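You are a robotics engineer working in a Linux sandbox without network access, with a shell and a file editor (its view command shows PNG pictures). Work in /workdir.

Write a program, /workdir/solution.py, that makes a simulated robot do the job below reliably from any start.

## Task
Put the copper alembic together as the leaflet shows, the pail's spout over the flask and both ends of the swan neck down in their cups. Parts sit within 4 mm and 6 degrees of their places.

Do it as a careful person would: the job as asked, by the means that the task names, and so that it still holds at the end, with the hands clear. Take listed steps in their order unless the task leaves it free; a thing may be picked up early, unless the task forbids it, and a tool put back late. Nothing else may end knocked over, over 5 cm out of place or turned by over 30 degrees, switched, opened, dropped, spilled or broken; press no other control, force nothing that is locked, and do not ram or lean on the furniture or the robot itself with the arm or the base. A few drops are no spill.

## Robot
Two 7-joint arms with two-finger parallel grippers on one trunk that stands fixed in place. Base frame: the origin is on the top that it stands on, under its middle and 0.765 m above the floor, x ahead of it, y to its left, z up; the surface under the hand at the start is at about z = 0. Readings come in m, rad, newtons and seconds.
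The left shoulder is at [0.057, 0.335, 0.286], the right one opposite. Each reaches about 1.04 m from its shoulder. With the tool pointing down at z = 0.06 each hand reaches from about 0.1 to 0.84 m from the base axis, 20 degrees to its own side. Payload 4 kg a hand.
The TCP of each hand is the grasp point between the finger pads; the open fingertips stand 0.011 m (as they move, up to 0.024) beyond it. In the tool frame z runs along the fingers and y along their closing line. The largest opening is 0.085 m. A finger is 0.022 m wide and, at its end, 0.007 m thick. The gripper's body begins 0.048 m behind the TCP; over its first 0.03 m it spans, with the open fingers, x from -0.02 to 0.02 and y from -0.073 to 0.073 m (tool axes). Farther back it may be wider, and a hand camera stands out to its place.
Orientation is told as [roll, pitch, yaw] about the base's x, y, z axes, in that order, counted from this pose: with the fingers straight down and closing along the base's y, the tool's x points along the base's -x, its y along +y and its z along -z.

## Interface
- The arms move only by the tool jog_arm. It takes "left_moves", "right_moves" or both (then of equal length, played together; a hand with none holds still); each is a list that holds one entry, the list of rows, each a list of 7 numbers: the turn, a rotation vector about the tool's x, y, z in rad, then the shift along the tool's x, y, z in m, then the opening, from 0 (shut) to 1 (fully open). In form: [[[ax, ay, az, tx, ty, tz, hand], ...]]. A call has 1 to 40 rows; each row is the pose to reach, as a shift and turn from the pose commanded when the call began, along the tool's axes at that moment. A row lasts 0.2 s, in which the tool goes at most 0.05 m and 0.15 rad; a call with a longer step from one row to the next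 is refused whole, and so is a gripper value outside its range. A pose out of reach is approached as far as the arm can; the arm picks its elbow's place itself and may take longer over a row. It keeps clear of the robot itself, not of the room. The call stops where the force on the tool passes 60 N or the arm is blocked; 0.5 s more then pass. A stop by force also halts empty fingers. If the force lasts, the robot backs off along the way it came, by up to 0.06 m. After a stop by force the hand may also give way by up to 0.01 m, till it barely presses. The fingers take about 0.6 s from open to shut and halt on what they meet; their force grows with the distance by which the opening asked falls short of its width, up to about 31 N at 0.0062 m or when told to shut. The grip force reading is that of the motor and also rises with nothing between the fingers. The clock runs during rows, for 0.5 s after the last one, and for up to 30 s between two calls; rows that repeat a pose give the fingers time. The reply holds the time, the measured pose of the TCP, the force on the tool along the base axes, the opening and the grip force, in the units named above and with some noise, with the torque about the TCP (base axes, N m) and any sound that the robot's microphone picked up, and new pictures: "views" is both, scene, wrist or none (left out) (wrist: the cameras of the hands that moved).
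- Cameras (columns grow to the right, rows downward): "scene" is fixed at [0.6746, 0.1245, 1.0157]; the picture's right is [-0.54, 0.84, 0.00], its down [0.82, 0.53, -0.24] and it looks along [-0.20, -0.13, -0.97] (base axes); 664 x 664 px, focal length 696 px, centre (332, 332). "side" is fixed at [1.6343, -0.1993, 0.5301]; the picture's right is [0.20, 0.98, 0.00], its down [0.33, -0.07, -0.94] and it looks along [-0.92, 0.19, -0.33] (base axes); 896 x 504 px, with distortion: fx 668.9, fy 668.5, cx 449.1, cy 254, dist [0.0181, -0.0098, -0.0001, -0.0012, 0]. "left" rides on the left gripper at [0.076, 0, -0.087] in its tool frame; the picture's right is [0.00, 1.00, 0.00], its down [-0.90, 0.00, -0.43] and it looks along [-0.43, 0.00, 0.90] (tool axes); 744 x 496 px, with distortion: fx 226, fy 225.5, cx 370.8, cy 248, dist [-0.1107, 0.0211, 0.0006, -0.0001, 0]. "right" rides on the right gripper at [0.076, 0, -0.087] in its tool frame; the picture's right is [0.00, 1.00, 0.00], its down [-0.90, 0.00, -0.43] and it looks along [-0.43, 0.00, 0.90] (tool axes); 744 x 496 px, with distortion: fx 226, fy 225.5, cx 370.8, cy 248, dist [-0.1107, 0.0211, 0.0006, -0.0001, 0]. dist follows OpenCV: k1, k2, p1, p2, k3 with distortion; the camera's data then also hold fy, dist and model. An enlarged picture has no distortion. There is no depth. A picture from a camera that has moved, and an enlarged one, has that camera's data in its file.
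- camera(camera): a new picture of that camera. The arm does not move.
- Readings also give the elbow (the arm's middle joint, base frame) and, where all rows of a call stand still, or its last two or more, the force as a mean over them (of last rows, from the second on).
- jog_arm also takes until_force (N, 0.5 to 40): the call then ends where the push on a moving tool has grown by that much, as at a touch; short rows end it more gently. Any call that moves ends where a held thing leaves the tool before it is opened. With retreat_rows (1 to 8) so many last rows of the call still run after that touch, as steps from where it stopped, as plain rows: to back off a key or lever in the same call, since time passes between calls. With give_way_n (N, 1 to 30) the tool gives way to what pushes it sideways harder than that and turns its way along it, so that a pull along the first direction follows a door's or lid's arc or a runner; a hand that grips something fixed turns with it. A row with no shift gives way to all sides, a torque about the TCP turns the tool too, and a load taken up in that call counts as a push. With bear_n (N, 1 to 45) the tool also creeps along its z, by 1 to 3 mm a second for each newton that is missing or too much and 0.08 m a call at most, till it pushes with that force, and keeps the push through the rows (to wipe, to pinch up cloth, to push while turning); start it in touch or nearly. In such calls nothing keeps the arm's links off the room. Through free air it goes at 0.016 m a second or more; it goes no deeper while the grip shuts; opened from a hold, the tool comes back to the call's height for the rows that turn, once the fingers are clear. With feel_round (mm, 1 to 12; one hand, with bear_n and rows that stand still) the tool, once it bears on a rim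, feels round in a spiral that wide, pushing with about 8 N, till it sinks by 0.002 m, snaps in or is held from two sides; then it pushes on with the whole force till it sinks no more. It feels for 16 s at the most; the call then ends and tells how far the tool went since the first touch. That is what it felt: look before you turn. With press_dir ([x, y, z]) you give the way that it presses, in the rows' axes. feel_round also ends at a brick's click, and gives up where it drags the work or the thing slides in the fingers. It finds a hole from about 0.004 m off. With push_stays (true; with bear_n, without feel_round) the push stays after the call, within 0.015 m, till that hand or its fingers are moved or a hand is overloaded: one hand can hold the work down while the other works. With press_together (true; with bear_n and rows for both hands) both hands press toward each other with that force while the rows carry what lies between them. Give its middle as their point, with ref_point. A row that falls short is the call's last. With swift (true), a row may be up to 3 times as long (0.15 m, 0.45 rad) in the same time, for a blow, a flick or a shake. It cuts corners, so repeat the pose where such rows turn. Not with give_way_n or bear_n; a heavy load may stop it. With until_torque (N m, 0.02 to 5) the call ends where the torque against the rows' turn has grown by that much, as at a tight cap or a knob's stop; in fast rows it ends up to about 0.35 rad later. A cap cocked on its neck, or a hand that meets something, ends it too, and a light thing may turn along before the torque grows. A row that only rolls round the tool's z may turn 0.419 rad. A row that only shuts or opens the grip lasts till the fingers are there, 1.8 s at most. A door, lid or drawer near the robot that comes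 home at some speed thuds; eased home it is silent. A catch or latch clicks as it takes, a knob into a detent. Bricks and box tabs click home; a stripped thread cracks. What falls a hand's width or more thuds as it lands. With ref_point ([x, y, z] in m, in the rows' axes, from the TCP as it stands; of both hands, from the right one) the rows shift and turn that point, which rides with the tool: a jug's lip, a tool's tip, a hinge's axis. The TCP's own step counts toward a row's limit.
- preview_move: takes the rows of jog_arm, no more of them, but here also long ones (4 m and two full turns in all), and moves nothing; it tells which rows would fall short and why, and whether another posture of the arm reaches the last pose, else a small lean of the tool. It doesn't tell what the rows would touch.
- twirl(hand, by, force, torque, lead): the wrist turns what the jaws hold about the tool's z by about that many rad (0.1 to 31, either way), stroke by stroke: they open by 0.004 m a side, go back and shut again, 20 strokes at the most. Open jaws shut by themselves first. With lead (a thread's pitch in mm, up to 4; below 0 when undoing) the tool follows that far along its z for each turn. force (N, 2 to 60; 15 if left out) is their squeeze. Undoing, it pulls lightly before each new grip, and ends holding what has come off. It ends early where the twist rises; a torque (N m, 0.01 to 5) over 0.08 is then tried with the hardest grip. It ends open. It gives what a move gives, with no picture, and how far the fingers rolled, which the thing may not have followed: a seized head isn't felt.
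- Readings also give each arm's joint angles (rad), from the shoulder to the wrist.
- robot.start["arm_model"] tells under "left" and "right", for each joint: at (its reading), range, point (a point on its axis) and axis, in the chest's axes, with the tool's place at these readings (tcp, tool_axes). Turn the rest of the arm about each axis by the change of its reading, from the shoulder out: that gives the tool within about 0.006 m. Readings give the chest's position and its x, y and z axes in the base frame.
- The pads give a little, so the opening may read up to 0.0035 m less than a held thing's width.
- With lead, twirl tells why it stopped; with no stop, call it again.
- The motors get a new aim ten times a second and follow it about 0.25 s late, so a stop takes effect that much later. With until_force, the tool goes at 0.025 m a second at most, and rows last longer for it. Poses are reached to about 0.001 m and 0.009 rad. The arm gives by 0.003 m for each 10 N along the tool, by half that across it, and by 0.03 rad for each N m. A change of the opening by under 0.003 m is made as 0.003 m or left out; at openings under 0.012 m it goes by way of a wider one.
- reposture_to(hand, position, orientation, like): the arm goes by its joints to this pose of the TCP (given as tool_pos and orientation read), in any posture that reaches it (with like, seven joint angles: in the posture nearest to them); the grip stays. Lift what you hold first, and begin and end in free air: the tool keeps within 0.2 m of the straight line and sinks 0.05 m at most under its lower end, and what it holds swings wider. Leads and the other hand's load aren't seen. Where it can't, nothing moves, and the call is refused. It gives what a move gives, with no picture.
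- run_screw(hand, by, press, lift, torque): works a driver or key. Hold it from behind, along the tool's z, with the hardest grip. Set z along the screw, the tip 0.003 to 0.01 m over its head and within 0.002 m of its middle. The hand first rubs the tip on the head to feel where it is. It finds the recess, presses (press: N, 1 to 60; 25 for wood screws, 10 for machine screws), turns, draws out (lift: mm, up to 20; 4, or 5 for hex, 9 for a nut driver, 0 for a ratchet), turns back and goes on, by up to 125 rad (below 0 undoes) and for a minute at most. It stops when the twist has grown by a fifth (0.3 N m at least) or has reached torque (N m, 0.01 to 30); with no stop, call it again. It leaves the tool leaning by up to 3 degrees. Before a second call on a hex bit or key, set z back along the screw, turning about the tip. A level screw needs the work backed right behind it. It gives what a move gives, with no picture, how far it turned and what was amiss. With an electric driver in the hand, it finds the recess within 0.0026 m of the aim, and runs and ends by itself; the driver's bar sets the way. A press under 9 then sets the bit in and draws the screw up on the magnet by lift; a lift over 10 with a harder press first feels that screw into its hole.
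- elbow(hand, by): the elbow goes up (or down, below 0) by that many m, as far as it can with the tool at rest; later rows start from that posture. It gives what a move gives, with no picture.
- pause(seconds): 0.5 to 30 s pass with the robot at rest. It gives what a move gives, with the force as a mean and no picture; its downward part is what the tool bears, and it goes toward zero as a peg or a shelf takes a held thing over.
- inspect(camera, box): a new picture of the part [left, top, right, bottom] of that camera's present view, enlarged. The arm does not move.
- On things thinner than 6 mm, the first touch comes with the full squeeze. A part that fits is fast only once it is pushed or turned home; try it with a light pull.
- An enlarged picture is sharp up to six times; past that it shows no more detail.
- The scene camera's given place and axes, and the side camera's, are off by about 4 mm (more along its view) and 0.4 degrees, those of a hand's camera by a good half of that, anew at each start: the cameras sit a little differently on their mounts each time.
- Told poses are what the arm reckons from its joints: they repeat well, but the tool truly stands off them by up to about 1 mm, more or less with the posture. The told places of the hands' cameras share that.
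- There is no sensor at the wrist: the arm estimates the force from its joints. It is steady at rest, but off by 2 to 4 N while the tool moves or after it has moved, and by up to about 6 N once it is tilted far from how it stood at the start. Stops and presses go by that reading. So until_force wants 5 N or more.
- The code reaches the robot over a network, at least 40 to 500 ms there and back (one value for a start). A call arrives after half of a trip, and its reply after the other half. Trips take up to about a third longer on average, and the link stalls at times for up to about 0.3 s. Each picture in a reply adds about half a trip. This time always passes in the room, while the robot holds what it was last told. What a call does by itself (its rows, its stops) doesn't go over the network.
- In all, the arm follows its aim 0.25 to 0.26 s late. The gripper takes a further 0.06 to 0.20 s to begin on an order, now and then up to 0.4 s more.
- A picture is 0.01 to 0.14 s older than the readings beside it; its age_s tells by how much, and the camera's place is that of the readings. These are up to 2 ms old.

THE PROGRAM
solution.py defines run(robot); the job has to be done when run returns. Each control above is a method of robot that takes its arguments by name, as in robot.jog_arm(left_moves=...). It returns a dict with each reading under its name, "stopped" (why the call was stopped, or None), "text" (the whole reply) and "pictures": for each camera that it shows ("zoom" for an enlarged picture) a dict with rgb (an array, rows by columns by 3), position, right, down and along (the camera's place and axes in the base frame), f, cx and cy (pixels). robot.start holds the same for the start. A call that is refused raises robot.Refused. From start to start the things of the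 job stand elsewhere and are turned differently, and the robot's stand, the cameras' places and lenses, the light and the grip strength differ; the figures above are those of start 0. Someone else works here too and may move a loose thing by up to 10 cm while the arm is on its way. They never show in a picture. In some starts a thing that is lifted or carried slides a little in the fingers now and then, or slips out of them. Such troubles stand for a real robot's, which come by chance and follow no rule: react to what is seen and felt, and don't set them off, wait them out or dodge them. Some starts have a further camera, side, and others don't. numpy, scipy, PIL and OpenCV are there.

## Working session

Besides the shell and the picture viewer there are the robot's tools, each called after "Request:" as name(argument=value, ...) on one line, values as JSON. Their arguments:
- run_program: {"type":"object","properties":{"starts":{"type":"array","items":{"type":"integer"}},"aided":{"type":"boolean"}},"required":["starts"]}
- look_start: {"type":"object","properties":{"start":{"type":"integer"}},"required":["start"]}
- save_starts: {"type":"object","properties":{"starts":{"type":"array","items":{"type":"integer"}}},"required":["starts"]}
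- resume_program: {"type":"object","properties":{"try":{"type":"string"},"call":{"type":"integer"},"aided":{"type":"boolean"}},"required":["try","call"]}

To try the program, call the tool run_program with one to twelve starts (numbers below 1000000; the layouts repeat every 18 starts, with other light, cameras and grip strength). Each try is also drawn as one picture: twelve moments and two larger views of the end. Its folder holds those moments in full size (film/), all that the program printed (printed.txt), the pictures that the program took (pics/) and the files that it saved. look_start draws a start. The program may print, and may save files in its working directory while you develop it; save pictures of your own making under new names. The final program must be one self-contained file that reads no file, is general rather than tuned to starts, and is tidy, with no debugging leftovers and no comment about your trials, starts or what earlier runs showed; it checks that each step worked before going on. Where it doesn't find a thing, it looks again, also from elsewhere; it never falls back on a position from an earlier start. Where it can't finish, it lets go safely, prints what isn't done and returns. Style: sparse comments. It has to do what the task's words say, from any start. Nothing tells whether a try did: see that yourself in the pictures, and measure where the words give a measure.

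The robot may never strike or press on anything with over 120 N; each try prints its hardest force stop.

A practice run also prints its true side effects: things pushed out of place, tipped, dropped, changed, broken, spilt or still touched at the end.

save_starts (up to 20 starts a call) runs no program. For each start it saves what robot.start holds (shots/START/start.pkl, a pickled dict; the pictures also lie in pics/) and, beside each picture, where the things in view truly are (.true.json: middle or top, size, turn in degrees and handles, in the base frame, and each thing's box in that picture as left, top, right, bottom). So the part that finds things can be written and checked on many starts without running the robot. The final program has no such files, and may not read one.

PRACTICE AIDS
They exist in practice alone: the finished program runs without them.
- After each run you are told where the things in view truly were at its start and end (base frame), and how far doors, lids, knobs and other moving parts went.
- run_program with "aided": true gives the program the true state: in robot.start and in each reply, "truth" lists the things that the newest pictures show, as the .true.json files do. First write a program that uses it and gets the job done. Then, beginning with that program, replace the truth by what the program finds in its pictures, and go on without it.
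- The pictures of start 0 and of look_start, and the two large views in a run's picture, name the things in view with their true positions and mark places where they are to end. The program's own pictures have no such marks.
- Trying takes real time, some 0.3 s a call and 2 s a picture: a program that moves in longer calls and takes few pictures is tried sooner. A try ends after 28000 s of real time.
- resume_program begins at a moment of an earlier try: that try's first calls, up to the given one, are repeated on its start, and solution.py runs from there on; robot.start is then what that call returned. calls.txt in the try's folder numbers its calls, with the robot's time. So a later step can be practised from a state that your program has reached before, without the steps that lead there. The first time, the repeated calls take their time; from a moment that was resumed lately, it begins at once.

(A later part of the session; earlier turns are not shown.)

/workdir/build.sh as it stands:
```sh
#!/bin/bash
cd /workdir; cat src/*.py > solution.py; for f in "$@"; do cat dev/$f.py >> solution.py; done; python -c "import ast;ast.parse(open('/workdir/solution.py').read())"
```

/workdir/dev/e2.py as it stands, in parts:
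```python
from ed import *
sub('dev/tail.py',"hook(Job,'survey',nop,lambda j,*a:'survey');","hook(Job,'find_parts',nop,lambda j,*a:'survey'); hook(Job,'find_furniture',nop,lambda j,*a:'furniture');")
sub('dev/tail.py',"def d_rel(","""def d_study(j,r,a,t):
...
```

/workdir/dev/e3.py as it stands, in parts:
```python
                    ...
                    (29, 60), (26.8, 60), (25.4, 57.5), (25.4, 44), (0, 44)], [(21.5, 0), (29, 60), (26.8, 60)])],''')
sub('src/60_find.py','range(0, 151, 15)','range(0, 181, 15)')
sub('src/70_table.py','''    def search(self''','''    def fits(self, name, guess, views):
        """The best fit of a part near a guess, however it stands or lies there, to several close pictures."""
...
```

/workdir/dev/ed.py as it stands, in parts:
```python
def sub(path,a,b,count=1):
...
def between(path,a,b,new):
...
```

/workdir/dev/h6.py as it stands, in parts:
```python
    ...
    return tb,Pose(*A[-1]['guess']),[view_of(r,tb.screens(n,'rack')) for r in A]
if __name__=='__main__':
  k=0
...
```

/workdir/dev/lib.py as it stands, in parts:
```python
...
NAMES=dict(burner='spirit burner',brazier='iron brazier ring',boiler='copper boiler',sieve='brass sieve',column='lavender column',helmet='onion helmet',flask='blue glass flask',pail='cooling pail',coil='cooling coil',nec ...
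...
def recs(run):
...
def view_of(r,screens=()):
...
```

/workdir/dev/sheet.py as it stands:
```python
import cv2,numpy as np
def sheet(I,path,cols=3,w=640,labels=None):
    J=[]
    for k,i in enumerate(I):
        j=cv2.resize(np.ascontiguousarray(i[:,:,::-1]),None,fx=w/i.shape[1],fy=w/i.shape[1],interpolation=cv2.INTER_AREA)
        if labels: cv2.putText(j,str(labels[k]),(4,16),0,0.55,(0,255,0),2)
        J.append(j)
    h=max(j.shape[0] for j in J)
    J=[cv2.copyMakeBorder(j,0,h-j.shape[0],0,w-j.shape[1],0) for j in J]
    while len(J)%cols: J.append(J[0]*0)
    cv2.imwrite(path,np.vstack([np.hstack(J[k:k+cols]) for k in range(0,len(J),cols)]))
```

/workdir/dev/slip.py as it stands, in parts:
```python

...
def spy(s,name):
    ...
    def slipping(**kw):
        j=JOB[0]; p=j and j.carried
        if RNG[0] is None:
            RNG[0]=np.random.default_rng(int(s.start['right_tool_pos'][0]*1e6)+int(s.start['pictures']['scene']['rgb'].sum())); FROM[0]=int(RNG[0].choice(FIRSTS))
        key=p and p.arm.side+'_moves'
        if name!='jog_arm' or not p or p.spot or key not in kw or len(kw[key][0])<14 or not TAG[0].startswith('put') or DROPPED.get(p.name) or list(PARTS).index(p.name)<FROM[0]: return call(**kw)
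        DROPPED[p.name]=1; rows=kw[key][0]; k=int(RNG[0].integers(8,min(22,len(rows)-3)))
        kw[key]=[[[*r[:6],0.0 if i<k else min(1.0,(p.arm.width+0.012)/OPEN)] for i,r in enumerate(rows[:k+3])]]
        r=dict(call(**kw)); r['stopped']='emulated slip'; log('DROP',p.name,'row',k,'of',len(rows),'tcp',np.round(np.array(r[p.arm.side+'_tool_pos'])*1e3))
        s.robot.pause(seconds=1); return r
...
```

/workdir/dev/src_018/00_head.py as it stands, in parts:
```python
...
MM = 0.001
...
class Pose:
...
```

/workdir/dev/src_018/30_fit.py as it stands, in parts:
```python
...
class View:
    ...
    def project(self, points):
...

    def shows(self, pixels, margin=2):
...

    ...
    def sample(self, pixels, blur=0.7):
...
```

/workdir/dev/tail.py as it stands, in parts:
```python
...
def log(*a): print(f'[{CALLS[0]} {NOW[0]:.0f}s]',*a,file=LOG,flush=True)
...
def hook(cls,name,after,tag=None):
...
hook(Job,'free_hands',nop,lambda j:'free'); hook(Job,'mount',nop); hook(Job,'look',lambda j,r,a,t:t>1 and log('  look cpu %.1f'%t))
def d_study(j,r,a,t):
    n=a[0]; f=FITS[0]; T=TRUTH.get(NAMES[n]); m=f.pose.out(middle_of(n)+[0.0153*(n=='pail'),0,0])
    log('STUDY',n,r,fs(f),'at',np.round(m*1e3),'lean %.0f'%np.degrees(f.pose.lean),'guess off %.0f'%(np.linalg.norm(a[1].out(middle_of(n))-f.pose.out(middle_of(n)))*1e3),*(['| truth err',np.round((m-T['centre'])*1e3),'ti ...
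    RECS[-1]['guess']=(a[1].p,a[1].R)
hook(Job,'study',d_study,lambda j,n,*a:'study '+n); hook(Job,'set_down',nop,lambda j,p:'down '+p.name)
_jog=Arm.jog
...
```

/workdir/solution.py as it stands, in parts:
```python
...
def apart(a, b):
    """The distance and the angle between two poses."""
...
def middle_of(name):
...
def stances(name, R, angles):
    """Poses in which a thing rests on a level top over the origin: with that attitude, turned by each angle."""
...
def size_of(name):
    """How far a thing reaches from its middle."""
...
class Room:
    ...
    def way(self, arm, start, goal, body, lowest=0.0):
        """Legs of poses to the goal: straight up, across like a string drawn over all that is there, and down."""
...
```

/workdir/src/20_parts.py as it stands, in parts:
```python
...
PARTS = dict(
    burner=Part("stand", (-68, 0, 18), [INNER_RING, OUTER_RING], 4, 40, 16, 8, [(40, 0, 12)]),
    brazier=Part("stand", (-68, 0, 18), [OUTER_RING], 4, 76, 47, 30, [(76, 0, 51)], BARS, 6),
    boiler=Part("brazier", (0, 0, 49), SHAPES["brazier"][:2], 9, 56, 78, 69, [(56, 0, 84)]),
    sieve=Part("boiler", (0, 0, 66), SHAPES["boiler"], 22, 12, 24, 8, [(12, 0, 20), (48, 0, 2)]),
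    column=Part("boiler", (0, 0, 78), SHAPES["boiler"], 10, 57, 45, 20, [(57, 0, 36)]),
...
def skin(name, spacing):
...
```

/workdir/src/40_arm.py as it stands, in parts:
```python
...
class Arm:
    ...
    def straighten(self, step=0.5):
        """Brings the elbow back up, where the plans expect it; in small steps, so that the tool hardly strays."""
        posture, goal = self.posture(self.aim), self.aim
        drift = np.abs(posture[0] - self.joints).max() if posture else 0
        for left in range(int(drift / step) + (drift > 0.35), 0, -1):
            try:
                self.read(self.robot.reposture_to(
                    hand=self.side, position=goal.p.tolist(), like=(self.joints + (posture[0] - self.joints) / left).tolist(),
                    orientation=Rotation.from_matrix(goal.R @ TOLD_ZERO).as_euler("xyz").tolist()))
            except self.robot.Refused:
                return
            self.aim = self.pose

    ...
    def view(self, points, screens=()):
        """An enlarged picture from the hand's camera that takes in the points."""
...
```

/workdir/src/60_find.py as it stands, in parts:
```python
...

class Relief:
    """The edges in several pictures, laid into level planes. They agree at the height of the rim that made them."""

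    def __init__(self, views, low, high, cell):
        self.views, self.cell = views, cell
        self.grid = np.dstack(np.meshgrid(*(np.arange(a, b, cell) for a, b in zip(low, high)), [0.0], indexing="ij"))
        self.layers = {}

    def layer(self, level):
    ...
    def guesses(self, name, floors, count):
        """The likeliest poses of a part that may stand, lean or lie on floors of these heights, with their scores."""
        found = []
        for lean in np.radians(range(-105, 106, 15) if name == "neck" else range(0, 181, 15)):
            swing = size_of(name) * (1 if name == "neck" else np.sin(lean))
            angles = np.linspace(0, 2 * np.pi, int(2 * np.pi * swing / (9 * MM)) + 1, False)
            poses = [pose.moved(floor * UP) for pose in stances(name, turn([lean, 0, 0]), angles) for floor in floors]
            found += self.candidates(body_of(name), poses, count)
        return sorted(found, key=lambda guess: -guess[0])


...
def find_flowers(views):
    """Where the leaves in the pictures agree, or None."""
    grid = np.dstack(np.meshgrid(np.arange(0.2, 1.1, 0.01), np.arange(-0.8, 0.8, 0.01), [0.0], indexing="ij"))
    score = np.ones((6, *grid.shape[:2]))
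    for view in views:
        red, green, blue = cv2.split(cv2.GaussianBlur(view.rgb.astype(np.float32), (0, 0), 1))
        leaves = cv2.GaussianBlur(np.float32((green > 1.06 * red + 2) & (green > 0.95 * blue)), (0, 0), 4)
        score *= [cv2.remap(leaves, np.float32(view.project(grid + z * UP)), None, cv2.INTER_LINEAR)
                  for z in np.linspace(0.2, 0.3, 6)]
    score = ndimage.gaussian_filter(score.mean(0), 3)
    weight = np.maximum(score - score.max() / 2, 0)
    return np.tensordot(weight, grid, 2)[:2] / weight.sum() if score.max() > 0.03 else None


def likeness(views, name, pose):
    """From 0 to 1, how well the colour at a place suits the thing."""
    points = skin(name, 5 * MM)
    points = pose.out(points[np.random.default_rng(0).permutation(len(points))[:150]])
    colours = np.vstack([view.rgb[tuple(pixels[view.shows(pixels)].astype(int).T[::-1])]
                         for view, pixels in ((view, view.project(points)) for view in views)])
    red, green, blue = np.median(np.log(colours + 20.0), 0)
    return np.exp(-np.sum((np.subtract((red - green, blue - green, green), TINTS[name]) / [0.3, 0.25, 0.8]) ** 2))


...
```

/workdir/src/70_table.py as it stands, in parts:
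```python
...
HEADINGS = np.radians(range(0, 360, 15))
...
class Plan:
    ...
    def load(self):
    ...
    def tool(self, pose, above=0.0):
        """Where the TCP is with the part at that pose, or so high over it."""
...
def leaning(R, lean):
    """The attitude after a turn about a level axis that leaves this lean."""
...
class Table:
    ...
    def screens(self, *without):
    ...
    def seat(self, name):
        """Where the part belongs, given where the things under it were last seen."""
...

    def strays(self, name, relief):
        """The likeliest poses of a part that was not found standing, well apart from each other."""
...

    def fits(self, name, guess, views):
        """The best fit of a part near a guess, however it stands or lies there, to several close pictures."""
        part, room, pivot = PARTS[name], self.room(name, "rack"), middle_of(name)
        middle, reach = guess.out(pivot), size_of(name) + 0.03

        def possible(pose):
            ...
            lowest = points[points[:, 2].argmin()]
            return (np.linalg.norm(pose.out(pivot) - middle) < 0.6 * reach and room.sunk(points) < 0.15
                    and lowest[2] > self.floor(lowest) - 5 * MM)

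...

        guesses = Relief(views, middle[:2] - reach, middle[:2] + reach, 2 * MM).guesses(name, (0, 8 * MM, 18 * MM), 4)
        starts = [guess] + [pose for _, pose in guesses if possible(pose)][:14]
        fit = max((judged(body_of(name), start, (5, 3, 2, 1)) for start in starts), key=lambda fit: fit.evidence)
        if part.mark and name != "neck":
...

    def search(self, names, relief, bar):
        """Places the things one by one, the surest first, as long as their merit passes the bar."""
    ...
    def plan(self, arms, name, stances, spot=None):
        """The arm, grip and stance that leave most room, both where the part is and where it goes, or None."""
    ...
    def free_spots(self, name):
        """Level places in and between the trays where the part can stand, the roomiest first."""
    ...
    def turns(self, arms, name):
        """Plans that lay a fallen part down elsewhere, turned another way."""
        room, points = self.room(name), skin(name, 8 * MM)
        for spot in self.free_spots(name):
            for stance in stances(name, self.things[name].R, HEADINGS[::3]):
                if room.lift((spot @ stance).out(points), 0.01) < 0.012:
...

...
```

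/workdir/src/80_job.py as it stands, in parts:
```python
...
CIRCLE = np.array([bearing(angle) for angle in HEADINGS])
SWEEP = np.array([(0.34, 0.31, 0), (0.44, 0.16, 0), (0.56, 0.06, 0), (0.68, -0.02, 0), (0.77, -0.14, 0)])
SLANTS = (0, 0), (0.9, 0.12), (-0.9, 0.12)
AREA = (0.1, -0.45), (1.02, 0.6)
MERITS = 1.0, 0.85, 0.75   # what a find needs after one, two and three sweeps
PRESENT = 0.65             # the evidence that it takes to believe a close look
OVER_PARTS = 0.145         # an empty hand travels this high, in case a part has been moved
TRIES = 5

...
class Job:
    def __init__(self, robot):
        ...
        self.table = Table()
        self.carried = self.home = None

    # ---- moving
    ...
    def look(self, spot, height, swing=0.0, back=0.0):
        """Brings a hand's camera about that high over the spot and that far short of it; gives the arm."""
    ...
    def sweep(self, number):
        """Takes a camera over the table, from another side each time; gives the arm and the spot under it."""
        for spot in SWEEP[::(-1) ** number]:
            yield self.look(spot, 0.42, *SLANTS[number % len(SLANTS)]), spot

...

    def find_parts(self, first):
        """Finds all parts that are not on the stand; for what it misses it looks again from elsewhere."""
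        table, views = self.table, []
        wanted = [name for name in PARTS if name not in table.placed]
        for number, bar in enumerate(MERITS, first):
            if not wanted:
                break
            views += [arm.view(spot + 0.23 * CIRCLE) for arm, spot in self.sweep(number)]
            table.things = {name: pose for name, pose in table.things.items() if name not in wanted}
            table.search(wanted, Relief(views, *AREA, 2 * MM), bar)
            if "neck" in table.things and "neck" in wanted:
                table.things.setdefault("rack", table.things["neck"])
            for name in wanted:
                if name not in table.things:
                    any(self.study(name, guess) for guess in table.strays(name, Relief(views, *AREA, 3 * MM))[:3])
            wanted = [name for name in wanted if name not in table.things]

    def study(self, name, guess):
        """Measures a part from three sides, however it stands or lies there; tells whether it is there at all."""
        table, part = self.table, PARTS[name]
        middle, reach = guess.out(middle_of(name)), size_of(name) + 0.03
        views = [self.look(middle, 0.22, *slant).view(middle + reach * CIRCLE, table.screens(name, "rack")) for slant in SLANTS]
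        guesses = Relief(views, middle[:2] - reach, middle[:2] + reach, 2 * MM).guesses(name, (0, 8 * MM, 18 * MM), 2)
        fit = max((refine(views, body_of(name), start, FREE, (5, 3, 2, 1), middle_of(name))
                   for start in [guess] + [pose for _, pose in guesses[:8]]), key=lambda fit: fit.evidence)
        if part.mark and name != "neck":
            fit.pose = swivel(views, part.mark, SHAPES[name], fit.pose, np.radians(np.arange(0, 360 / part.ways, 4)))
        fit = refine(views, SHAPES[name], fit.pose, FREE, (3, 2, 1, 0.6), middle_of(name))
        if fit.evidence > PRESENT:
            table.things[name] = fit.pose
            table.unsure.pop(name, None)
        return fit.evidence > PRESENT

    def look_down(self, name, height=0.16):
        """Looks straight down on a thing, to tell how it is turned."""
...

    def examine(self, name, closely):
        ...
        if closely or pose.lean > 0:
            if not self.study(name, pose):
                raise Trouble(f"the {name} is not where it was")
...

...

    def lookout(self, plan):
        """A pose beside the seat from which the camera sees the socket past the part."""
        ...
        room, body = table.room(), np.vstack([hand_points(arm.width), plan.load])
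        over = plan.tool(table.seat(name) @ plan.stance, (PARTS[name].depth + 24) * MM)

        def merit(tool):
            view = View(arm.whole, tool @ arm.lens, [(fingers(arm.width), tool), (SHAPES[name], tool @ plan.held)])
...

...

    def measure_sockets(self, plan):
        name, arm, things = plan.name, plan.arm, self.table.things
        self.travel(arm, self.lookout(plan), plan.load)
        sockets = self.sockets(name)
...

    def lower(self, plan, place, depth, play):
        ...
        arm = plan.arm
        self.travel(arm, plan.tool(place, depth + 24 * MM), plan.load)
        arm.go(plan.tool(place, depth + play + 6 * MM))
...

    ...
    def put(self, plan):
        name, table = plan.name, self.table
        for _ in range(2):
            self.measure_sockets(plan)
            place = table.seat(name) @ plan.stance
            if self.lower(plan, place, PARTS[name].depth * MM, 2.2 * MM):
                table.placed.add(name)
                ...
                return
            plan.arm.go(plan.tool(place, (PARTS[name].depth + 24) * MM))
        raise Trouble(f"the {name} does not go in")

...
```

```bash
cd /workdir/dev && cat > k1.py <<'E'
from lib import *
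from itertools import groupby
for run in sorted(r.split('/')[-1] for r in glob.glob('/workdir/runs/01[789]*')):
    R=pickle.load(open(f'/workdir/runs/{run}/recs.pkl','rb'))
    print(run,' '.join(f"{t.split()[0][:4]}{len(list(g))}" for t,g in groupby(R,lambda r:r['tag']) if t.split() and t.split()[0] in('furniture','survey','after','study')))
E
OMP_NUM_THREADS=1 python k1.py
```

```text
017_start13 surv17 afte10
017_start38 surv17 afte10
017_start39 surv12 afte10
018_start41 surv12 surv3 surv5
018_start42 surv12 surv12
018_start43 surv12 surv5
018_start44 surv12 surv22 surv22 surv22 surv22
018_start45 surv12 surv5 surv5
018_start46 surv12 surv5 surv5 surv5 surv5
018_start47 surv17
018_start48 surv17
019_start49 furn12 surv5 stud9 surv5 surv5 stud9 surv5 stud3 stud3 surv5 stud9 surv5 stud3 surv5 stud6 surv5 stud6
019_start50 furn7 surv5 surv5 stud3 surv5 stud9 surv5 stud9 surv5 stud6 stud3 stud3 surv5 stud9 surv5 stud9 surv5 stud9 surv5 stud12 surv5 stud9 surv5 stud6 surv5 stud6 stud3
019_start51 furn7 surv5 stud3 surv5 stud6 surv5 stud6 stud3
019_start52 furn7 surv5 stud3 surv5 stud6 stud3 stud3
019_start53 furn7 surv5 surv5 stud3 surv5 stud9 surv5 stud9 surv5 stud6 surv5 stud9 surv5 stud9 surv5 stud6 surv5 stud6 surv5 stud9 surv5 stud9 surv5 stud9
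019_start54 furn7 surv5 furn7 surv5 stud3 furn7 surv5 stud3 furn7 surv5 stud3 furn7 surv5 stud3 surv5 surv5 stud3 surv5 stud3 surv5 stud9 surv5 stud9 surv5 stud9 surv5 stud9 surv5 stud9 surv5 stud6 surv5 stud9 surv5 stud9 surv5 stud9 surv5 stud9 surv5 stud9
```

```bash
cd /workdir/dev && cat > k2.py <<'E'
from lib import *
from itertools import groupby
import time
def novelties(pairs, things, low, high, cell=3*MM, mode=0):
    grid = np.dstack(np.meshgrid(*(np.arange(a, b, cell) for a, b in zip(low, high)), [0.015], indexing="ij"))
    total, count = 0.0, 0.7
    box=np.ones((3,3),np.uint8)
    for old, new in pairs:
        was, now = (view.sample(view.project(grid), 0.4*cell*view.focal[0]/view.camera.p[2]) for view in (old, new))
        change = np.linalg.norm(np.maximum(np.maximum(now - cv2.dilate(was, box), cv2.erode(was, box) - now), 0), axis=2)
        edge = lambda im: np.linalg.norm(cv2.dilate(im, box) - cv2.erode(im, box), axis=2)
        free = np.ones(new.size[::-1], np.uint8)
        for name, pose in things.items():
            cv2.fillConvexPoly(free, cv2.convexHull(new.project(pose.out(skin(name, 8*MM))).astype(np.int32)), 0)
        shown = cv2.erode(cv2.remap(free, np.float32(new.project(grid)), None, cv2.INTER_NEAREST) * new.shows(new.project(grid)) * old.shows(old.project(grid)), np.ones((5,5),np.uint8))
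        if mode==0: s=np.clip(change/20,0,1)*np.clip((edge(now)-25)/30,0,1)
        elif mode==1: s=np.clip((edge(now)-cv2.dilate(edge(was),box)-10)/30,0,1)
        else: s=np.clip(change/20,0,1)*np.clip((edge(now)-25)/30,0,1)*0.5+0.5*np.clip((edge(now)-cv2.dilate(edge(was),box)-10)/30,0,1)
        total = total + s*shown
        count = count + shown
    score = ndimage.gaussian_filter(total / count, 15*MM/cell)
    peaks = np.argwhere(score == ndimage.maximum_filter(score, 31))
    peaks = peaks[np.argsort(-score[tuple(peaks.T)])[:4]]
    return [(score[i,j],grid[i,j]) for i,j in peaks],total/count
def cases(runs):
    for run in runs:
        R=recs(run); S=[i for i,r in enumerate(R) if r['tag'] in('survey','after') and r['pic']['kind']=='zoom' and r['pic']['position'][2]>0.38]
        first=[R[i] for i in S[:5]]; seen=set()
        for k in range(5,len(S)-4):
            A=[R[i] for i in S[k:k+5]]
            if all(np.linalg.norm(np.subtract(a['pic']['position'],b['pic']['position']))<0.01 for a,b in zip(A,first)):
                nxt=R[min(S[k+4]+1,len(R)-1)]; T=A[-1]['truth']
                key=tuple(np.round(np.array([T[NAMES[n]]['centre'] for n in PARTS]).ravel(),2))
                if key in seen: continue
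                seen.add(key); yield run,first,A,nxt['state']['things'],T
if __name__=='__main__':
    ims=[]
    for run,first,A,things,T in cases(sys.argv[1:]):
        lost=[n for n in PARTS if T[NAMES[n]]['tilt']>3 or n not in things]
        th={n:Pose(*p) for n,p in things.items() if n in PARTS and n not in lost}
        pairs=[(view_of(a),view_of(b)) for a,b in zip(first,A)]
        out=[]
        for mode in range(3):
            P,im=novelties(pairs,th,*AREA,mode=mode)
            def tag(p):
                d={n:np.linalg.norm((p-T[NAMES[n]]['centre'])[:2]) for n in lost}; n=min(d,key=d.get,default=None)
                return '%s%.0f'%(n[:3],d[n]*1e3) if n and d[n]<0.07 else '-'
            out.append(' '.join('%.0f:%s'%(s*100,tag(p)) for s,p in P))
            if mode==0: ims.append(np.dstack([np.uint8(np.clip(im*300,0,255))]*3))
        print(run[2:3],run[-2:],','.join('%s%d'%(n[:4],T[NAMES[n]]['tilt']) for n in lost),' | '.join(out),flush=True)
    cv2.imwrite('o.png',np.vstack([np.hstack((ims+[ims[0]*0]*4)[i:i+4]) for i in range(0,min(len(ims),12),4)]))
E
OMP_NUM_THREADS=1 python k2.py 019_start{49,50,51,52,53,54} 018_start{44,45,46} 017_start{13,38,39}
```

```text
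9 49 coil0 33:coi32 32:- 30:- 27:- | 17:- 12:coi5 8:- 6:- | 24:- 22:coi9 16:- 15:-
9 49 neck114 46:nec40 31:- 31:- 30:- | 35:nec53 30:nec65 17:- 9:- | 40:nec52 35:nec64 23:- 19:-
9 50  47:- 37:- 31:- 24:- | 16:- 16:- 9:- 8:- | 24:- 23:- 21:- 16:-
9 50 coil90 77:coi21 53:- 37:- 34:- | 78:coi17 9:- 8:- 6:- | 77:coi21 27:- 26:- 22:-
9 50 neck99 51:- 44:nec38 38:- 37:- | 29:nec68 20:nec67 17:- 14:- | 32:nec65 31:nec35 27:- 26:-
9 51 neck100 52:nec59 49:nec57 34:- 21:- | 51:nec60 43:nec57 10:- 8:- | 51:nec59 46:nec57 20:- 15:-
9 52 neck91 48:nec60 47:nec61 34:- 29:- | 45:nec66 42:nec57 13:- 12:- | 46:nec64 44:nec57 24:- 17:-
9 53  26:- 13:- 13:- 10:- | 2:- 2:- 2:- 1:- | 14:- 7:- 6:- 5:-
9 53 helm119 36:- 34:- 20:- 19:- | 8:- 7:- 5:- 4:- | 22:- 17:- 12:- 10:-
9 54  17:- 11:- 10:- 7:- | 9:- 4:- 3:- 2:- | 13:- 8:- 5:- 4:-
9 54  18:- 17:- 16:- 14:- | 4:- 4:- 2:- 2:- | 9:- 8:- 8:- 7:-
9 54  18:- 18:- 18:- 12:- | 12:- 3:- 2:- 2:- | 15:- 9:- 9:- 6:-
9 54  21:- 18:- 13:- 12:- | 9:- 1:- 1:- 1:- | 14:- 9:- 6:- 6:-
9 54 colu180 36:- 35:col37 22:- 17:- | 28:col36 9:- 2:- 1:- | 31:col38 15:- 9:- 8:-
8 44 burn129 40:bur17 19:- 18:- 17:- | 18:bur15 8:- 5:- 2:- | 27:bur16 12:- 10:- 9:-
8 45  32:- 21:- 19:- 17:- | 11:- 7:- 4:- 2:- | 17:- 13:- 13:- 11:-
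8 46 braz4 56:bra20 41:- 17:- 11:- | 29:bra32 4:- 4:- 3:- | 41:bra28 21:- 12:- 10:-
7 13 braz22,boil19,siev127,colu90,helm119,flas90,pail90,coil90,neck97 70:coi27 69:boi64 69:sie29 66:boi21 | 67:coi30 61:boi16 58:bra31 53:sie27 | 68:coi27 63:boi17 61:sie29 59:bra29
7 38 boil22,colu91,helm108,flas77,pail91,coil90,neck4 73:coi31 66:col17 63:hel9 62:nec25 | 71:coi27 55:hel21 50:- 45:nec23 | 72:coi27 56:hel8 54:nec22 52:col20
7 39 burn132,braz5,boil19,siev127,colu90,helm143,flas90,pail90,coil9,neck34 70:pai10 66:sie12 62:bra33 55:col28 | 59:pai16 49:boi38 47:bra43 43:fla4 | 64:pai16 52:bra43 51:bra32 50:sie11
```

```bash
cd /workdir/dev && cat > k3.py <<'E'
from k2 import *
def changes(pairs, things, low, high, cell=3*MM, lev=0.07):
    grid = np.dstack(np.meshgrid(*(np.arange(a, b, cell) for a, b in zip(low, high)), [0.02], indexing="ij"))
    total, count = 0.0, 0.7
    for old, new in pairs:
        was, now = (np.linalg.norm(cv2.morphologyEx(view.sample(view.project(grid)), cv2.MORPH_GRADIENT, None), axis=2) for view in (old, new))
        free = np.ones(new.size[::-1], np.uint8)
        for name, pose in things.items():
            cv2.fillConvexPoly(free, cv2.convexHull(new.project(pose.out(skin(name, 8*MM))).astype(np.int32)), 0)
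        shown = cv2.erode(cv2.remap(free, np.float32(new.project(grid)), None, cv2.INTER_NEAREST) * old.shows(old.project(grid)), None, iterations=2)
        total = total + np.clip((now - cv2.dilate(was, None) - 10) / 30, 0, 1) * shown
        count = count + shown
    score = np.maximum(ndimage.gaussian_filter(total / count, 15*MM/cell)-lev,0)
    patches, number = ndimage.label(score)
    weights = [score * (patches == k + 1) for k in range(number)]
    return [(w.sum(),np.tensordot(w, grid, 2) / w.sum()) for w in sorted(weights, key=lambda w: -w.sum())][:3],total/count
if __name__=='__main__':
    ims=[]
    for run,first,A,things,T in cases(sys.argv[1:]):
        lost=[n for n in PARTS if T[NAMES[n]]['tilt']>3 or n not in things]
        th={n:Pose(*p) for n,p in things.items() if n in PARTS and n not in lost}
        pairs=[(view_of(a),view_of(b)) for a,b in zip(first,A)]
        out=[]
        for lev in (0.05,0.08,0.11):
            P,im=changes(pairs,th,*AREA,lev=lev)
            def tag(p):
                d={n:np.linalg.norm((p-T[NAMES[n]]['centre'])[:2]) for n in lost}; n=min(d,key=d.get,default=None)
                return '%s%.0f'%(n[:3],d[n]*1e3) if n and d[n]<0.07 else '-'
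            out.append(' '.join('%.0f:%s'%(s,tag(p)) for s,p in P))
        ims.append(np.dstack([np.uint8(np.clip(im*300,0,255))]*3))
        print(run[2:3],run[-2:],','.join('%s%d'%(n[:4],T[NAMES[n]]['tilt']) for n in lost),' | '.join(out),flush=True)
    cv2.imwrite('o.png',np.vstack([np.hstack((ims+[ims[0]*0]*4)[i:i+4]) for i in range(0,min(len(ims),12),4)]))
E
OMP_NUM_THREADS=1 python k3.py 019_start{49,50,51,52,53,54} 018_start{44,45,46}
```

```text
9 49 coil0 20:coi5 19:- 1:- | 10:- 5:coi2 | 5:- 0:coi8
9 49 neck114 171:nec13 18:- 2:- | 131:nec13 9:- 0:- | 98:nec14 4:-
9 50  15:- 7:- 3:- | 5:- 3:- 0:- | 1:- 1:-
9 50 coil90 460:coi13 3:- 3:- | 399:coi12 1:- 0:- | 352:coi12
9 50 neck99 109:nec19 17:- 6:- | 71:nec20 8:- 2:- | 44:nec26 3:- 0:-
9 51 neck100 390:nec19 3:- 2:- | 322:nec21 2:- 1:- | 270:nec22 0:-
9 52 neck91 264:nec11 10:- 8:- | 205:nec13 3:- 3:- | 163:nec13 0:- 0:-
9 53   |  | 
9 53 helm119 1:- 1:- |  | 
9 54  1:- 0:- |  | 
9 54  0:- |  | 
9 54  6:- | 1:- | 
9 54  3:- | 0:- | 
9 54 colu180 95:col20 2:- | 66:col20 0:- | 44:col21
8 44 burn129 32:bur4 | 17:bur2 | 7:bur2
8 45  6:- 1:- | 1:- | 
8 46 braz4 155:bra10 | 113:bra12 | 78:bra15
```

View /workdir/dev/o.png

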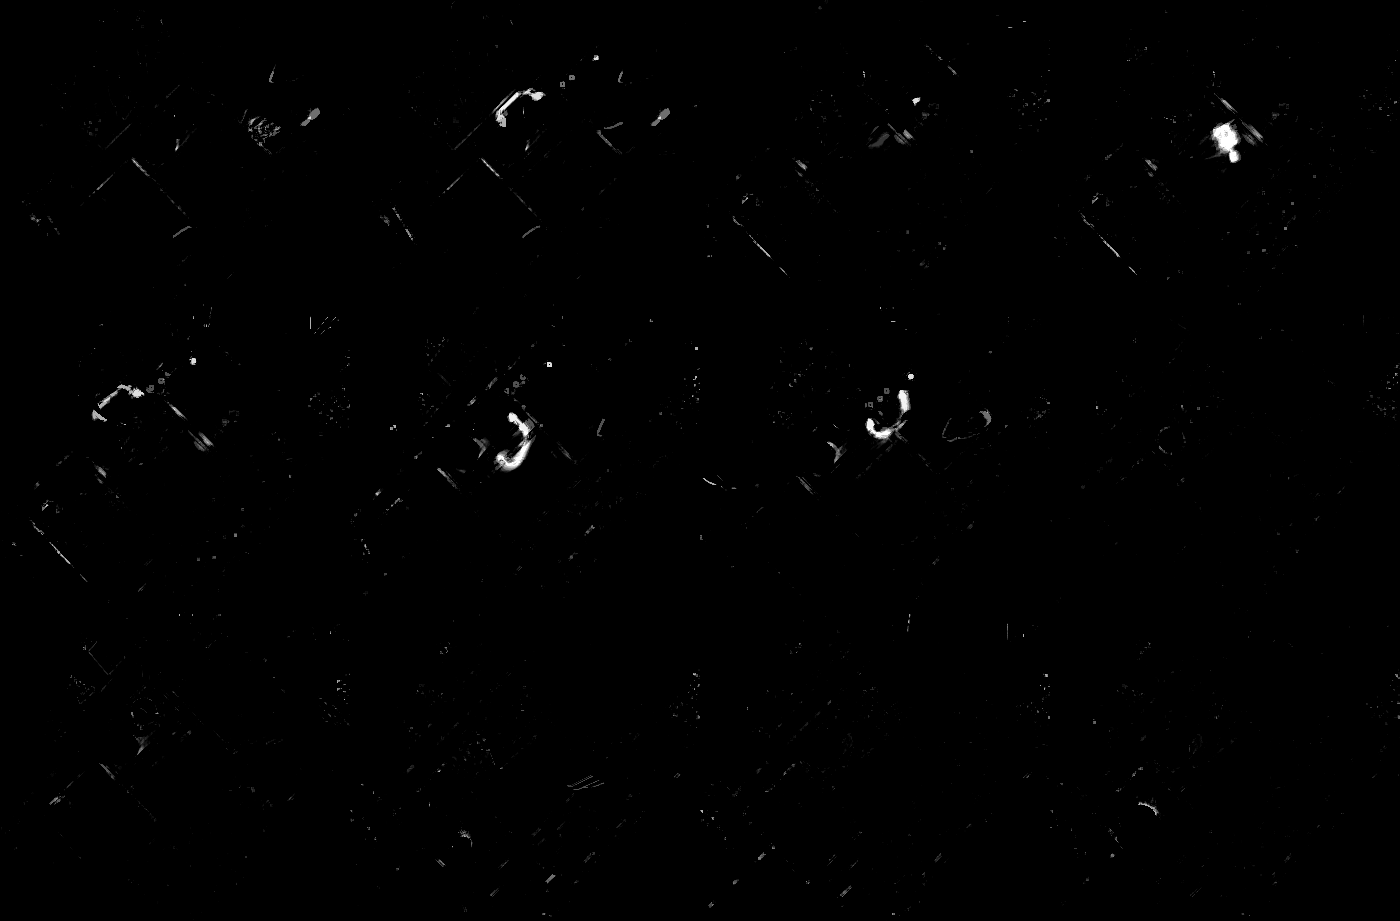

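```bash
cd /workdir && grep -n "MOVED alembic stand" runs/*/log.txt | cut -c1-190; echo; for r in $(grep -l "MOVED alembic stand" runs/*/log.txt | tail -2); do echo == $r; grep -B4 -A6 "MOVED alembic stand" $r | cut -c1-170; done
```

```text
runs/016_start36/log.txt:14:[42 132s]    MOVED alembic stand [0.459, -0.029, 0.049] 134.0 -> [0.386, -0.081, 0.049] 132.0 0
runs/017_start13/log.txt:25:[68 188s]    MOVED alembic stand [0.486, 0.072, 0.049] 135.0 -> [0.54, 0.127, 0.049] 122.0 0
runs/017_start39/log.txt:24:[62 190s]    MOVED alembic stand [0.44, -0.04, 0.049] 135.0 -> [0.483, -0.016, 0.049] 134.0 0

== runs/017_start13/log.txt
[61 170s] PLAN brazier left [784.  69.  62.] head -30->-29 tilt 20->20 cost cpu 0.1
[63 175s]   see take brazier : brazier e1.04 s1.00 shift [ 0.4  0.5 -0. ] vs truth [ 0.4  0.5 -0. ] yaw -0
[65 181s]   guarded True err [ 0.4  0.3 -1.3] F [3.2 0.2 0.8]
[66 181s]   see take brazier : brazier e1.08 s1.00 shift [-0.3  0.  -0. ] vs truth [ 0.2  0.5 -0. ] yaw -1
[68 188s]    MOVED alembic stand [0.486, 0.072, 0.049] 135.0 -> [0.54, 0.127, 0.049] 122.0 0
[72 193s] DROP brazier row 18 of 28 foot at [587.  20.  79.] -> [0.651, 0.068, 0.041] yaw 83.0 tilt 23 z [-0.004, 0.086]
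[72 193s] PLAN boiler right [782. -71.  99.] head -30->31 tilt 20->20 cost cpu 0.2
[74 204s]   straighten left [0.78, -0.55, 0.53, 1.98, 0.04, 1.36, -0.88] -> [-0.34, -0.37, 0.02, 1.97, -0.34, 1.47, -0.22]
[76 215s]   straighten right [0.38, 1.22, -0.55, 0.36, 0.81, 1.44, -1.1] -> [0.46, 1.19, -0.01, 0.36, 0.3, 1.4, -1.0]
[77 215s]   see take boiler : boiler e1.08 s1.00 shift [0.5 1.  0. ] vs truth [0.5 1.  0. ] yaw 0
[79 220s]   guarded True err [-0.1  0.4 -0.3] F [0.1 0.1 1.4]
== runs/017_start39/log.txt
[55 169s]   straighten right [0.18, -0.41, 0.3, 1.97, -0.19, 1.4, -0.48] -> [-0.36, -0.37, 0.0, 1.96, -0.34, 1.47, -0.21]
[57 176s]   see take brazier : brazier e1.19 s1.00 shift [ 0.1 -0.1 -0. ] vs truth [ 0.1 -0.1 -0. ] yaw -0
[59 181s]   guarded True err [-0.   0.6 -0. ] F [ 0.2  0.7 -0.5]
[60 181s]   see take brazier : brazier e1.14 s1.00 shift [-0.2  0.2 -0. ] vs truth [-0.1  0.1 -0. ] yaw 0
[62 190s]    MOVED alembic stand [0.44, -0.04, 0.049] 135.0 -> [0.483, -0.016, 0.049] 134.0 0
[66 194s] DROP brazier row 19 of 32 foot at [502. -60.  78.] -> [0.512, -0.036, 0.051] yaw -81.0 tilt 7 z [0.017, 0.086]
[66 194s] PLAN boiler right [ 757. -172.   99.] head 15->14 tilt 10->10 cost cpu 0.1
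[69 211s]   straighten right [0.09, 1.02, -0.4, 0.74, 0.36, 1.25, -0.11] -> [0.22, 0.99, -0.0, 0.75, -0.0, 1.23, 0.04]
[70 211s]   see take boiler : boiler e1.26 s1.00 shift [0.7 0.5 0. ] vs truth [0.7 0.5 0. ] yaw -0
[72 216s]   guarded True err [ 0.2 -0.7 -0.7] F [-0.7 -1.1  1.2]
[73 216s]   see take boiler : boiler e1.39 s0.95 shift [-0.3 -0.4  0. ] vs truth [0.4 0.1 0. ] yaw -0
```

```bash
cd /workdir && cp -r src dev/src_019 && cat > dev/k4.py <<'E'
from ed import *
sub('src/60_find.py','''class Relief:''','''def plane(low, high, cell, height=0.0):
    return np.dstack(np.meshgrid(*(np.arange(a, b, cell) for a, b in zip(low, high)), [height], indexing="ij"))


class Relief:''')
sub('src/60_find.py','''np.dstack(np.meshgrid(*(np.arange(a, b, cell) for a, b in zip(low, high)), [0.0], indexing="ij"))
        self.layers''','''plane(low, high, cell)
        self.layers''')
sub('src/60_find.py','''np.dstack(np.meshgrid(np.arange(0.2, 1.1, 0.01), np.arange(-0.8, 0.8, 0.01), [0.0], indexing="ij"))''','''plane((0.2, -0.8), (1.1, 0.8), 0.01)''')
sub('src/60_find.py','''def likeness(''','''def newcomers(earlier, views, known):
    """Places with edges that earlier pictures from the same poses lack, apart from the known things; the largest first."""
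    grid = plane(*AREA, 3 * MM, 0.02)
    total, count = np.zeros(grid.shape[:2]), 0.7
    for old, new in ((old, new) for old in earlier for new in views if apart(old.camera, new.camera)[0] < 0.01):
        was, now = (np.linalg.norm(cv2.morphologyEx(view.sample(view.project(grid)), cv2.MORPH_GRADIENT, None), axis=2)
                    for view in (old, new))
        free = np.ones(new.size[::-1], np.uint8)
        for name, pose in known.items():
            cv2.fillConvexPoly(free, cv2.convexHull(np.int32(new.project(pose.out(skin(name, 8 * MM))))), 0)
        free = cv2.remap(free, np.float32(new.project(grid)), None, cv2.INTER_NEAREST) * old.shows(old.project(grid))
        free = cv2.erode(free, None, iterations=2)
        total, count = total + free * np.clip((now - cv2.dilate(was, None) - 10) / 30, 0, 1), count + free
    score = np.maximum(ndimage.gaussian_filter(total / count, 5) - 0.05, 0)
    patches, number = ndimage.label(score)
    weights = sorted((score * (patches == patch + 1) for patch in range(number)), key=np.sum, reverse=True)
    return [np.tensordot(weight, grid, 2) / weight.sum() for weight in weights if weight.sum() > 2]


def likeness(''')
sub('src/60_find.py','''def plane(''','''AREA = (0.1, -0.45), (1.02, 0.6)


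def plane(''')
sub('src/80_job.py','''AREA = (0.1, -0.45), (1.02, 0.6)
''','')
between('src/70_table.py','    def strays(','    def fits(','')
sub('src/70_table.py','''    def fits(self, name, guess, views):
        """The best fit of a part near a guess, however it stands or lies there, to several close pictures."""
        part, room, pivot = PARTS[name], self.room(name, "rack"), middle_of(name)
        middle, reach = guess.out(pivot), size_of(name) + 0.03
''','''    def fit(self, name, middle, views):
        """The best fit of a part to close pictures of a place, however it stands or lies there."""
        part, room = PARTS[name], self.room(name, "rack")
        pivot, reach = middle_of(name), size_of(name) + 0.03
''')
sub('src/70_table.py','''np.linalg.norm(pose.out(pivot) - middle) < 0.6 * reach''','''np.linalg.norm((pose.out(pivot) - middle)[:2]) < 0.6 * reach''')
sub('src/70_table.py','''        starts = [guess] + [pose for _, pose in guesses if possible(pose)][:14]
''','''        starts = [self.things.get(name, Pose(middle * [1, 1, 0]))] + [pose for pose in guesses if possible(pose)][:14]
''')
sub('src/60_find.py','''lie on floors of these heights, with their scores."""''','''lie on floors of these heights."""''')
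sub('src/60_find.py','''        return sorted(found, key=lambda guess: -guess[0])''','''        return [pose for _, pose in sorted(found, key=lambda guess: -guess[0])]''')
sub('src/70_table.py','''        """Plans that lay a fallen part down elsewhere, turned another way."""
        room, points = self.room(name), skin(name, 8 * MM)
        for spot in self.free_spots(name):
            for stance in stances(name, self.things[name].R, HEADINGS[::3]):''','''        """Plans that lay a fallen part down elsewhere, turned another way; on its side if it stands on its head."""
        pose, room, points = self.things[name], self.room(name), skin(name, 8 * MM)
        for spot in self.free_spots(name):
            for stance in stances(name, pose.R if pose.lean < 2.8 else leaning(pose.R, np.pi / 2), HEADINGS[::3]):''')
between('src/80_job.py','    def find_parts(','    def look_down(','''    def find_parts(self, first):
        """Finds all parts that are not on the stand; for what it misses it looks again from elsewhere."""
        table, views = self.table, []

        def missing():
            return [name for name in PARTS if name not in table.things]

        table.things = {name: pose for name, pose in table.things.items() if name not in PARTS or name in table.placed}
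        for number, bar in enumerate(MERITS, first):
            if not missing():
                break
            latest = [arm.view(spot + 0.23 * CIRCLE) for arm, spot in self.sweep(number)]
            views, self.first_views = views + latest, self.first_views or latest
            table.search(missing(), Relief(views, *AREA, 2 * MM), bar)
            if "neck" in table.things:
                table.things.setdefault("rack", table.things["neck"])
            known = {name: pose for name, pose in table.things.items() if name in PARTS}
            for spot in newcomers(self.first_views, latest, known)[:len(missing()) + 2]:
                if missing():
                    self.study(missing(), spot)

    def study(self, names, spot):
        """Looks at a place from three sides and measures the one of the parts that is there; tells whether one is."""
        table, reach = self.table, max(map(size_of, names)) + 0.03
        views = [self.look(spot, 0.22, *slant).view(spot + reach * CIRCLE, table.screens(*names, "rack")) for slant in SLANTS]
        name, fit = max(((name, table.fit(name, spot, views)) for name in names), key=lambda find: find[1].evidence)
        if fit.evidence > RECOGNISED:
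            table.things[name] = fit.pose
            table.unsure.pop(name, None)
        return fit.evidence > RECOGNISED

''')
sub('src/80_job.py','''            if not self.study(name, pose):''','''            if not self.study([name], pose.out(middle_of(name))):''')
sub('src/80_job.py','''OVER_PARTS = 0.145 ''','''RECOGNISED = 0.55          # and three together
OVER_PARTS = 0.145 ''')
sub('src/80_job.py','''        self.carried = self.home = None
''','''        self.carried = self.home = self.first_views = None
''')
sub('src/80_job.py','''        for spot in SWEEP[::(-1) ** number]:
            yield self.look(spot, 0.42, *SLANTS[number % len(SLANTS)]), spot''','''        number %= len(SLANTS)
        for spot in SWEEP[::(-1) ** number]:
            yield self.look(spot, 0.42, *SLANTS[number]), spot''')
sub('src/80_job.py','''    def lookout(self, plan):''','''    def lookout(self, plan, height):''')
sub('src/80_job.py','''        over = plan.tool(table.seat(name) @ plan.stance, (PARTS[name].depth + 24) * MM)

        def merit''','''        over = plan.tool(table.seat(name) @ plan.stance, PARTS[name].depth * MM + height)

        def merit''')
sub('src/80_job.py','''    def measure_sockets(self, plan):''','''    def measure_sockets(self, plan, height):''')
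sub('src/80_job.py','''self.lookout(plan), plan.load)''','''self.lookout(plan, height), plan.load)''')
sub('src/80_job.py','''        name, table = plan.name, self.table
        for _ in range(2):
            self.measure_sockets(plan)''','''        name, table = plan.name, self.table
        if not table.placed:   # the empty stand is loose, so it is first checked from above its dish
            self.measure_sockets(plan, 0.09)
        for _ in range(2):
            self.measure_sockets(plan, HOVER)''')
sub('src/80_job.py','''depth + 24 * MM), plan.load)''','''depth + HOVER), plan.load)''')
sub('src/80_job.py','''(PARTS[name].depth + 24) * MM))''','''PARTS[name].depth * MM + HOVER))''')
sub('src/80_job.py','''TRIES = 5''','''HOVER = 24 * MM            # a part waits this high over the rim of its socket
TRIES = 5''')
between('dev/tail.py','def d_study(',"hook(Job,'set_down'",'''def d_fit(tb,f,a,t):
    n=a[0]; T=TRUTH.get(NAMES[n]); m=f.pose.out(middle_of(n)+[0.0153*(n=='pail'),0,0])
    log('STUDY',n,'e%.2f'%f.evidence,'at',np.round(m*1e3),'lean %.0f'%np.degrees(f.pose.lean),'guess off %.0f'%(np.linalg.norm((a[1]-m)[:2])*1e3),*(['| truth err',np.round((m-T['centre'])*1e3),'tilt',T['tilt']] if T else []),'cpu %.0f'%t)
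    RECS[-1]['spot']=a[1]
hook(Table,'fit',d_fit); hook(Job,'study',nop,lambda j,n,*a:'study '+n[0]); ''')
E
cd dev && python k4.py && cd .. && ./build.sh tail slip && python -m pyflakes solution.py 2>/dev/null | head; grep -n "rack" src/*.py
```

```text
src/20_parts.py:57:    rack=[post(-56, 74), post(56, 10)],
src/70_table.py:146:        part, room = PARTS[name], self.room(name, "rack")
src/70_table.py:172:            room = self.room("rack")
src/80_job.py:106:                table.things.setdefault("rack", table.things["neck"])
src/80_job.py:115:        views = [self.look(spot, 0.22, *slant).view(spot + reach * CIRCLE, table.screens(*names, "rack")) for slant in SLANTS]
src/80_job.py:152:        if name == "neck" and max(apart(pose, self.table.things.get("rack", Pose())) / [8 * MM, 0.06]) < 1:
src/80_job.py:153:            pieces = pieces + SHAPES["rack"]
src/80_job.py:154:        view = arm.view(around(name, pose, reach), self.table.screens(name, "rack"))
```

```bash
cd /workdir && sed -i 's/integers(8,min(22,len(rows)-3))/integers(7,min(18,len(rows)-3))/; s/^FIRSTS=.*/FIRSTS=[0,0,0,2,4,6]/' dev/slip.py && ./build.sh tail slip && rm -rf runs/01[0-2]_*
```

```text
(no output)
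```

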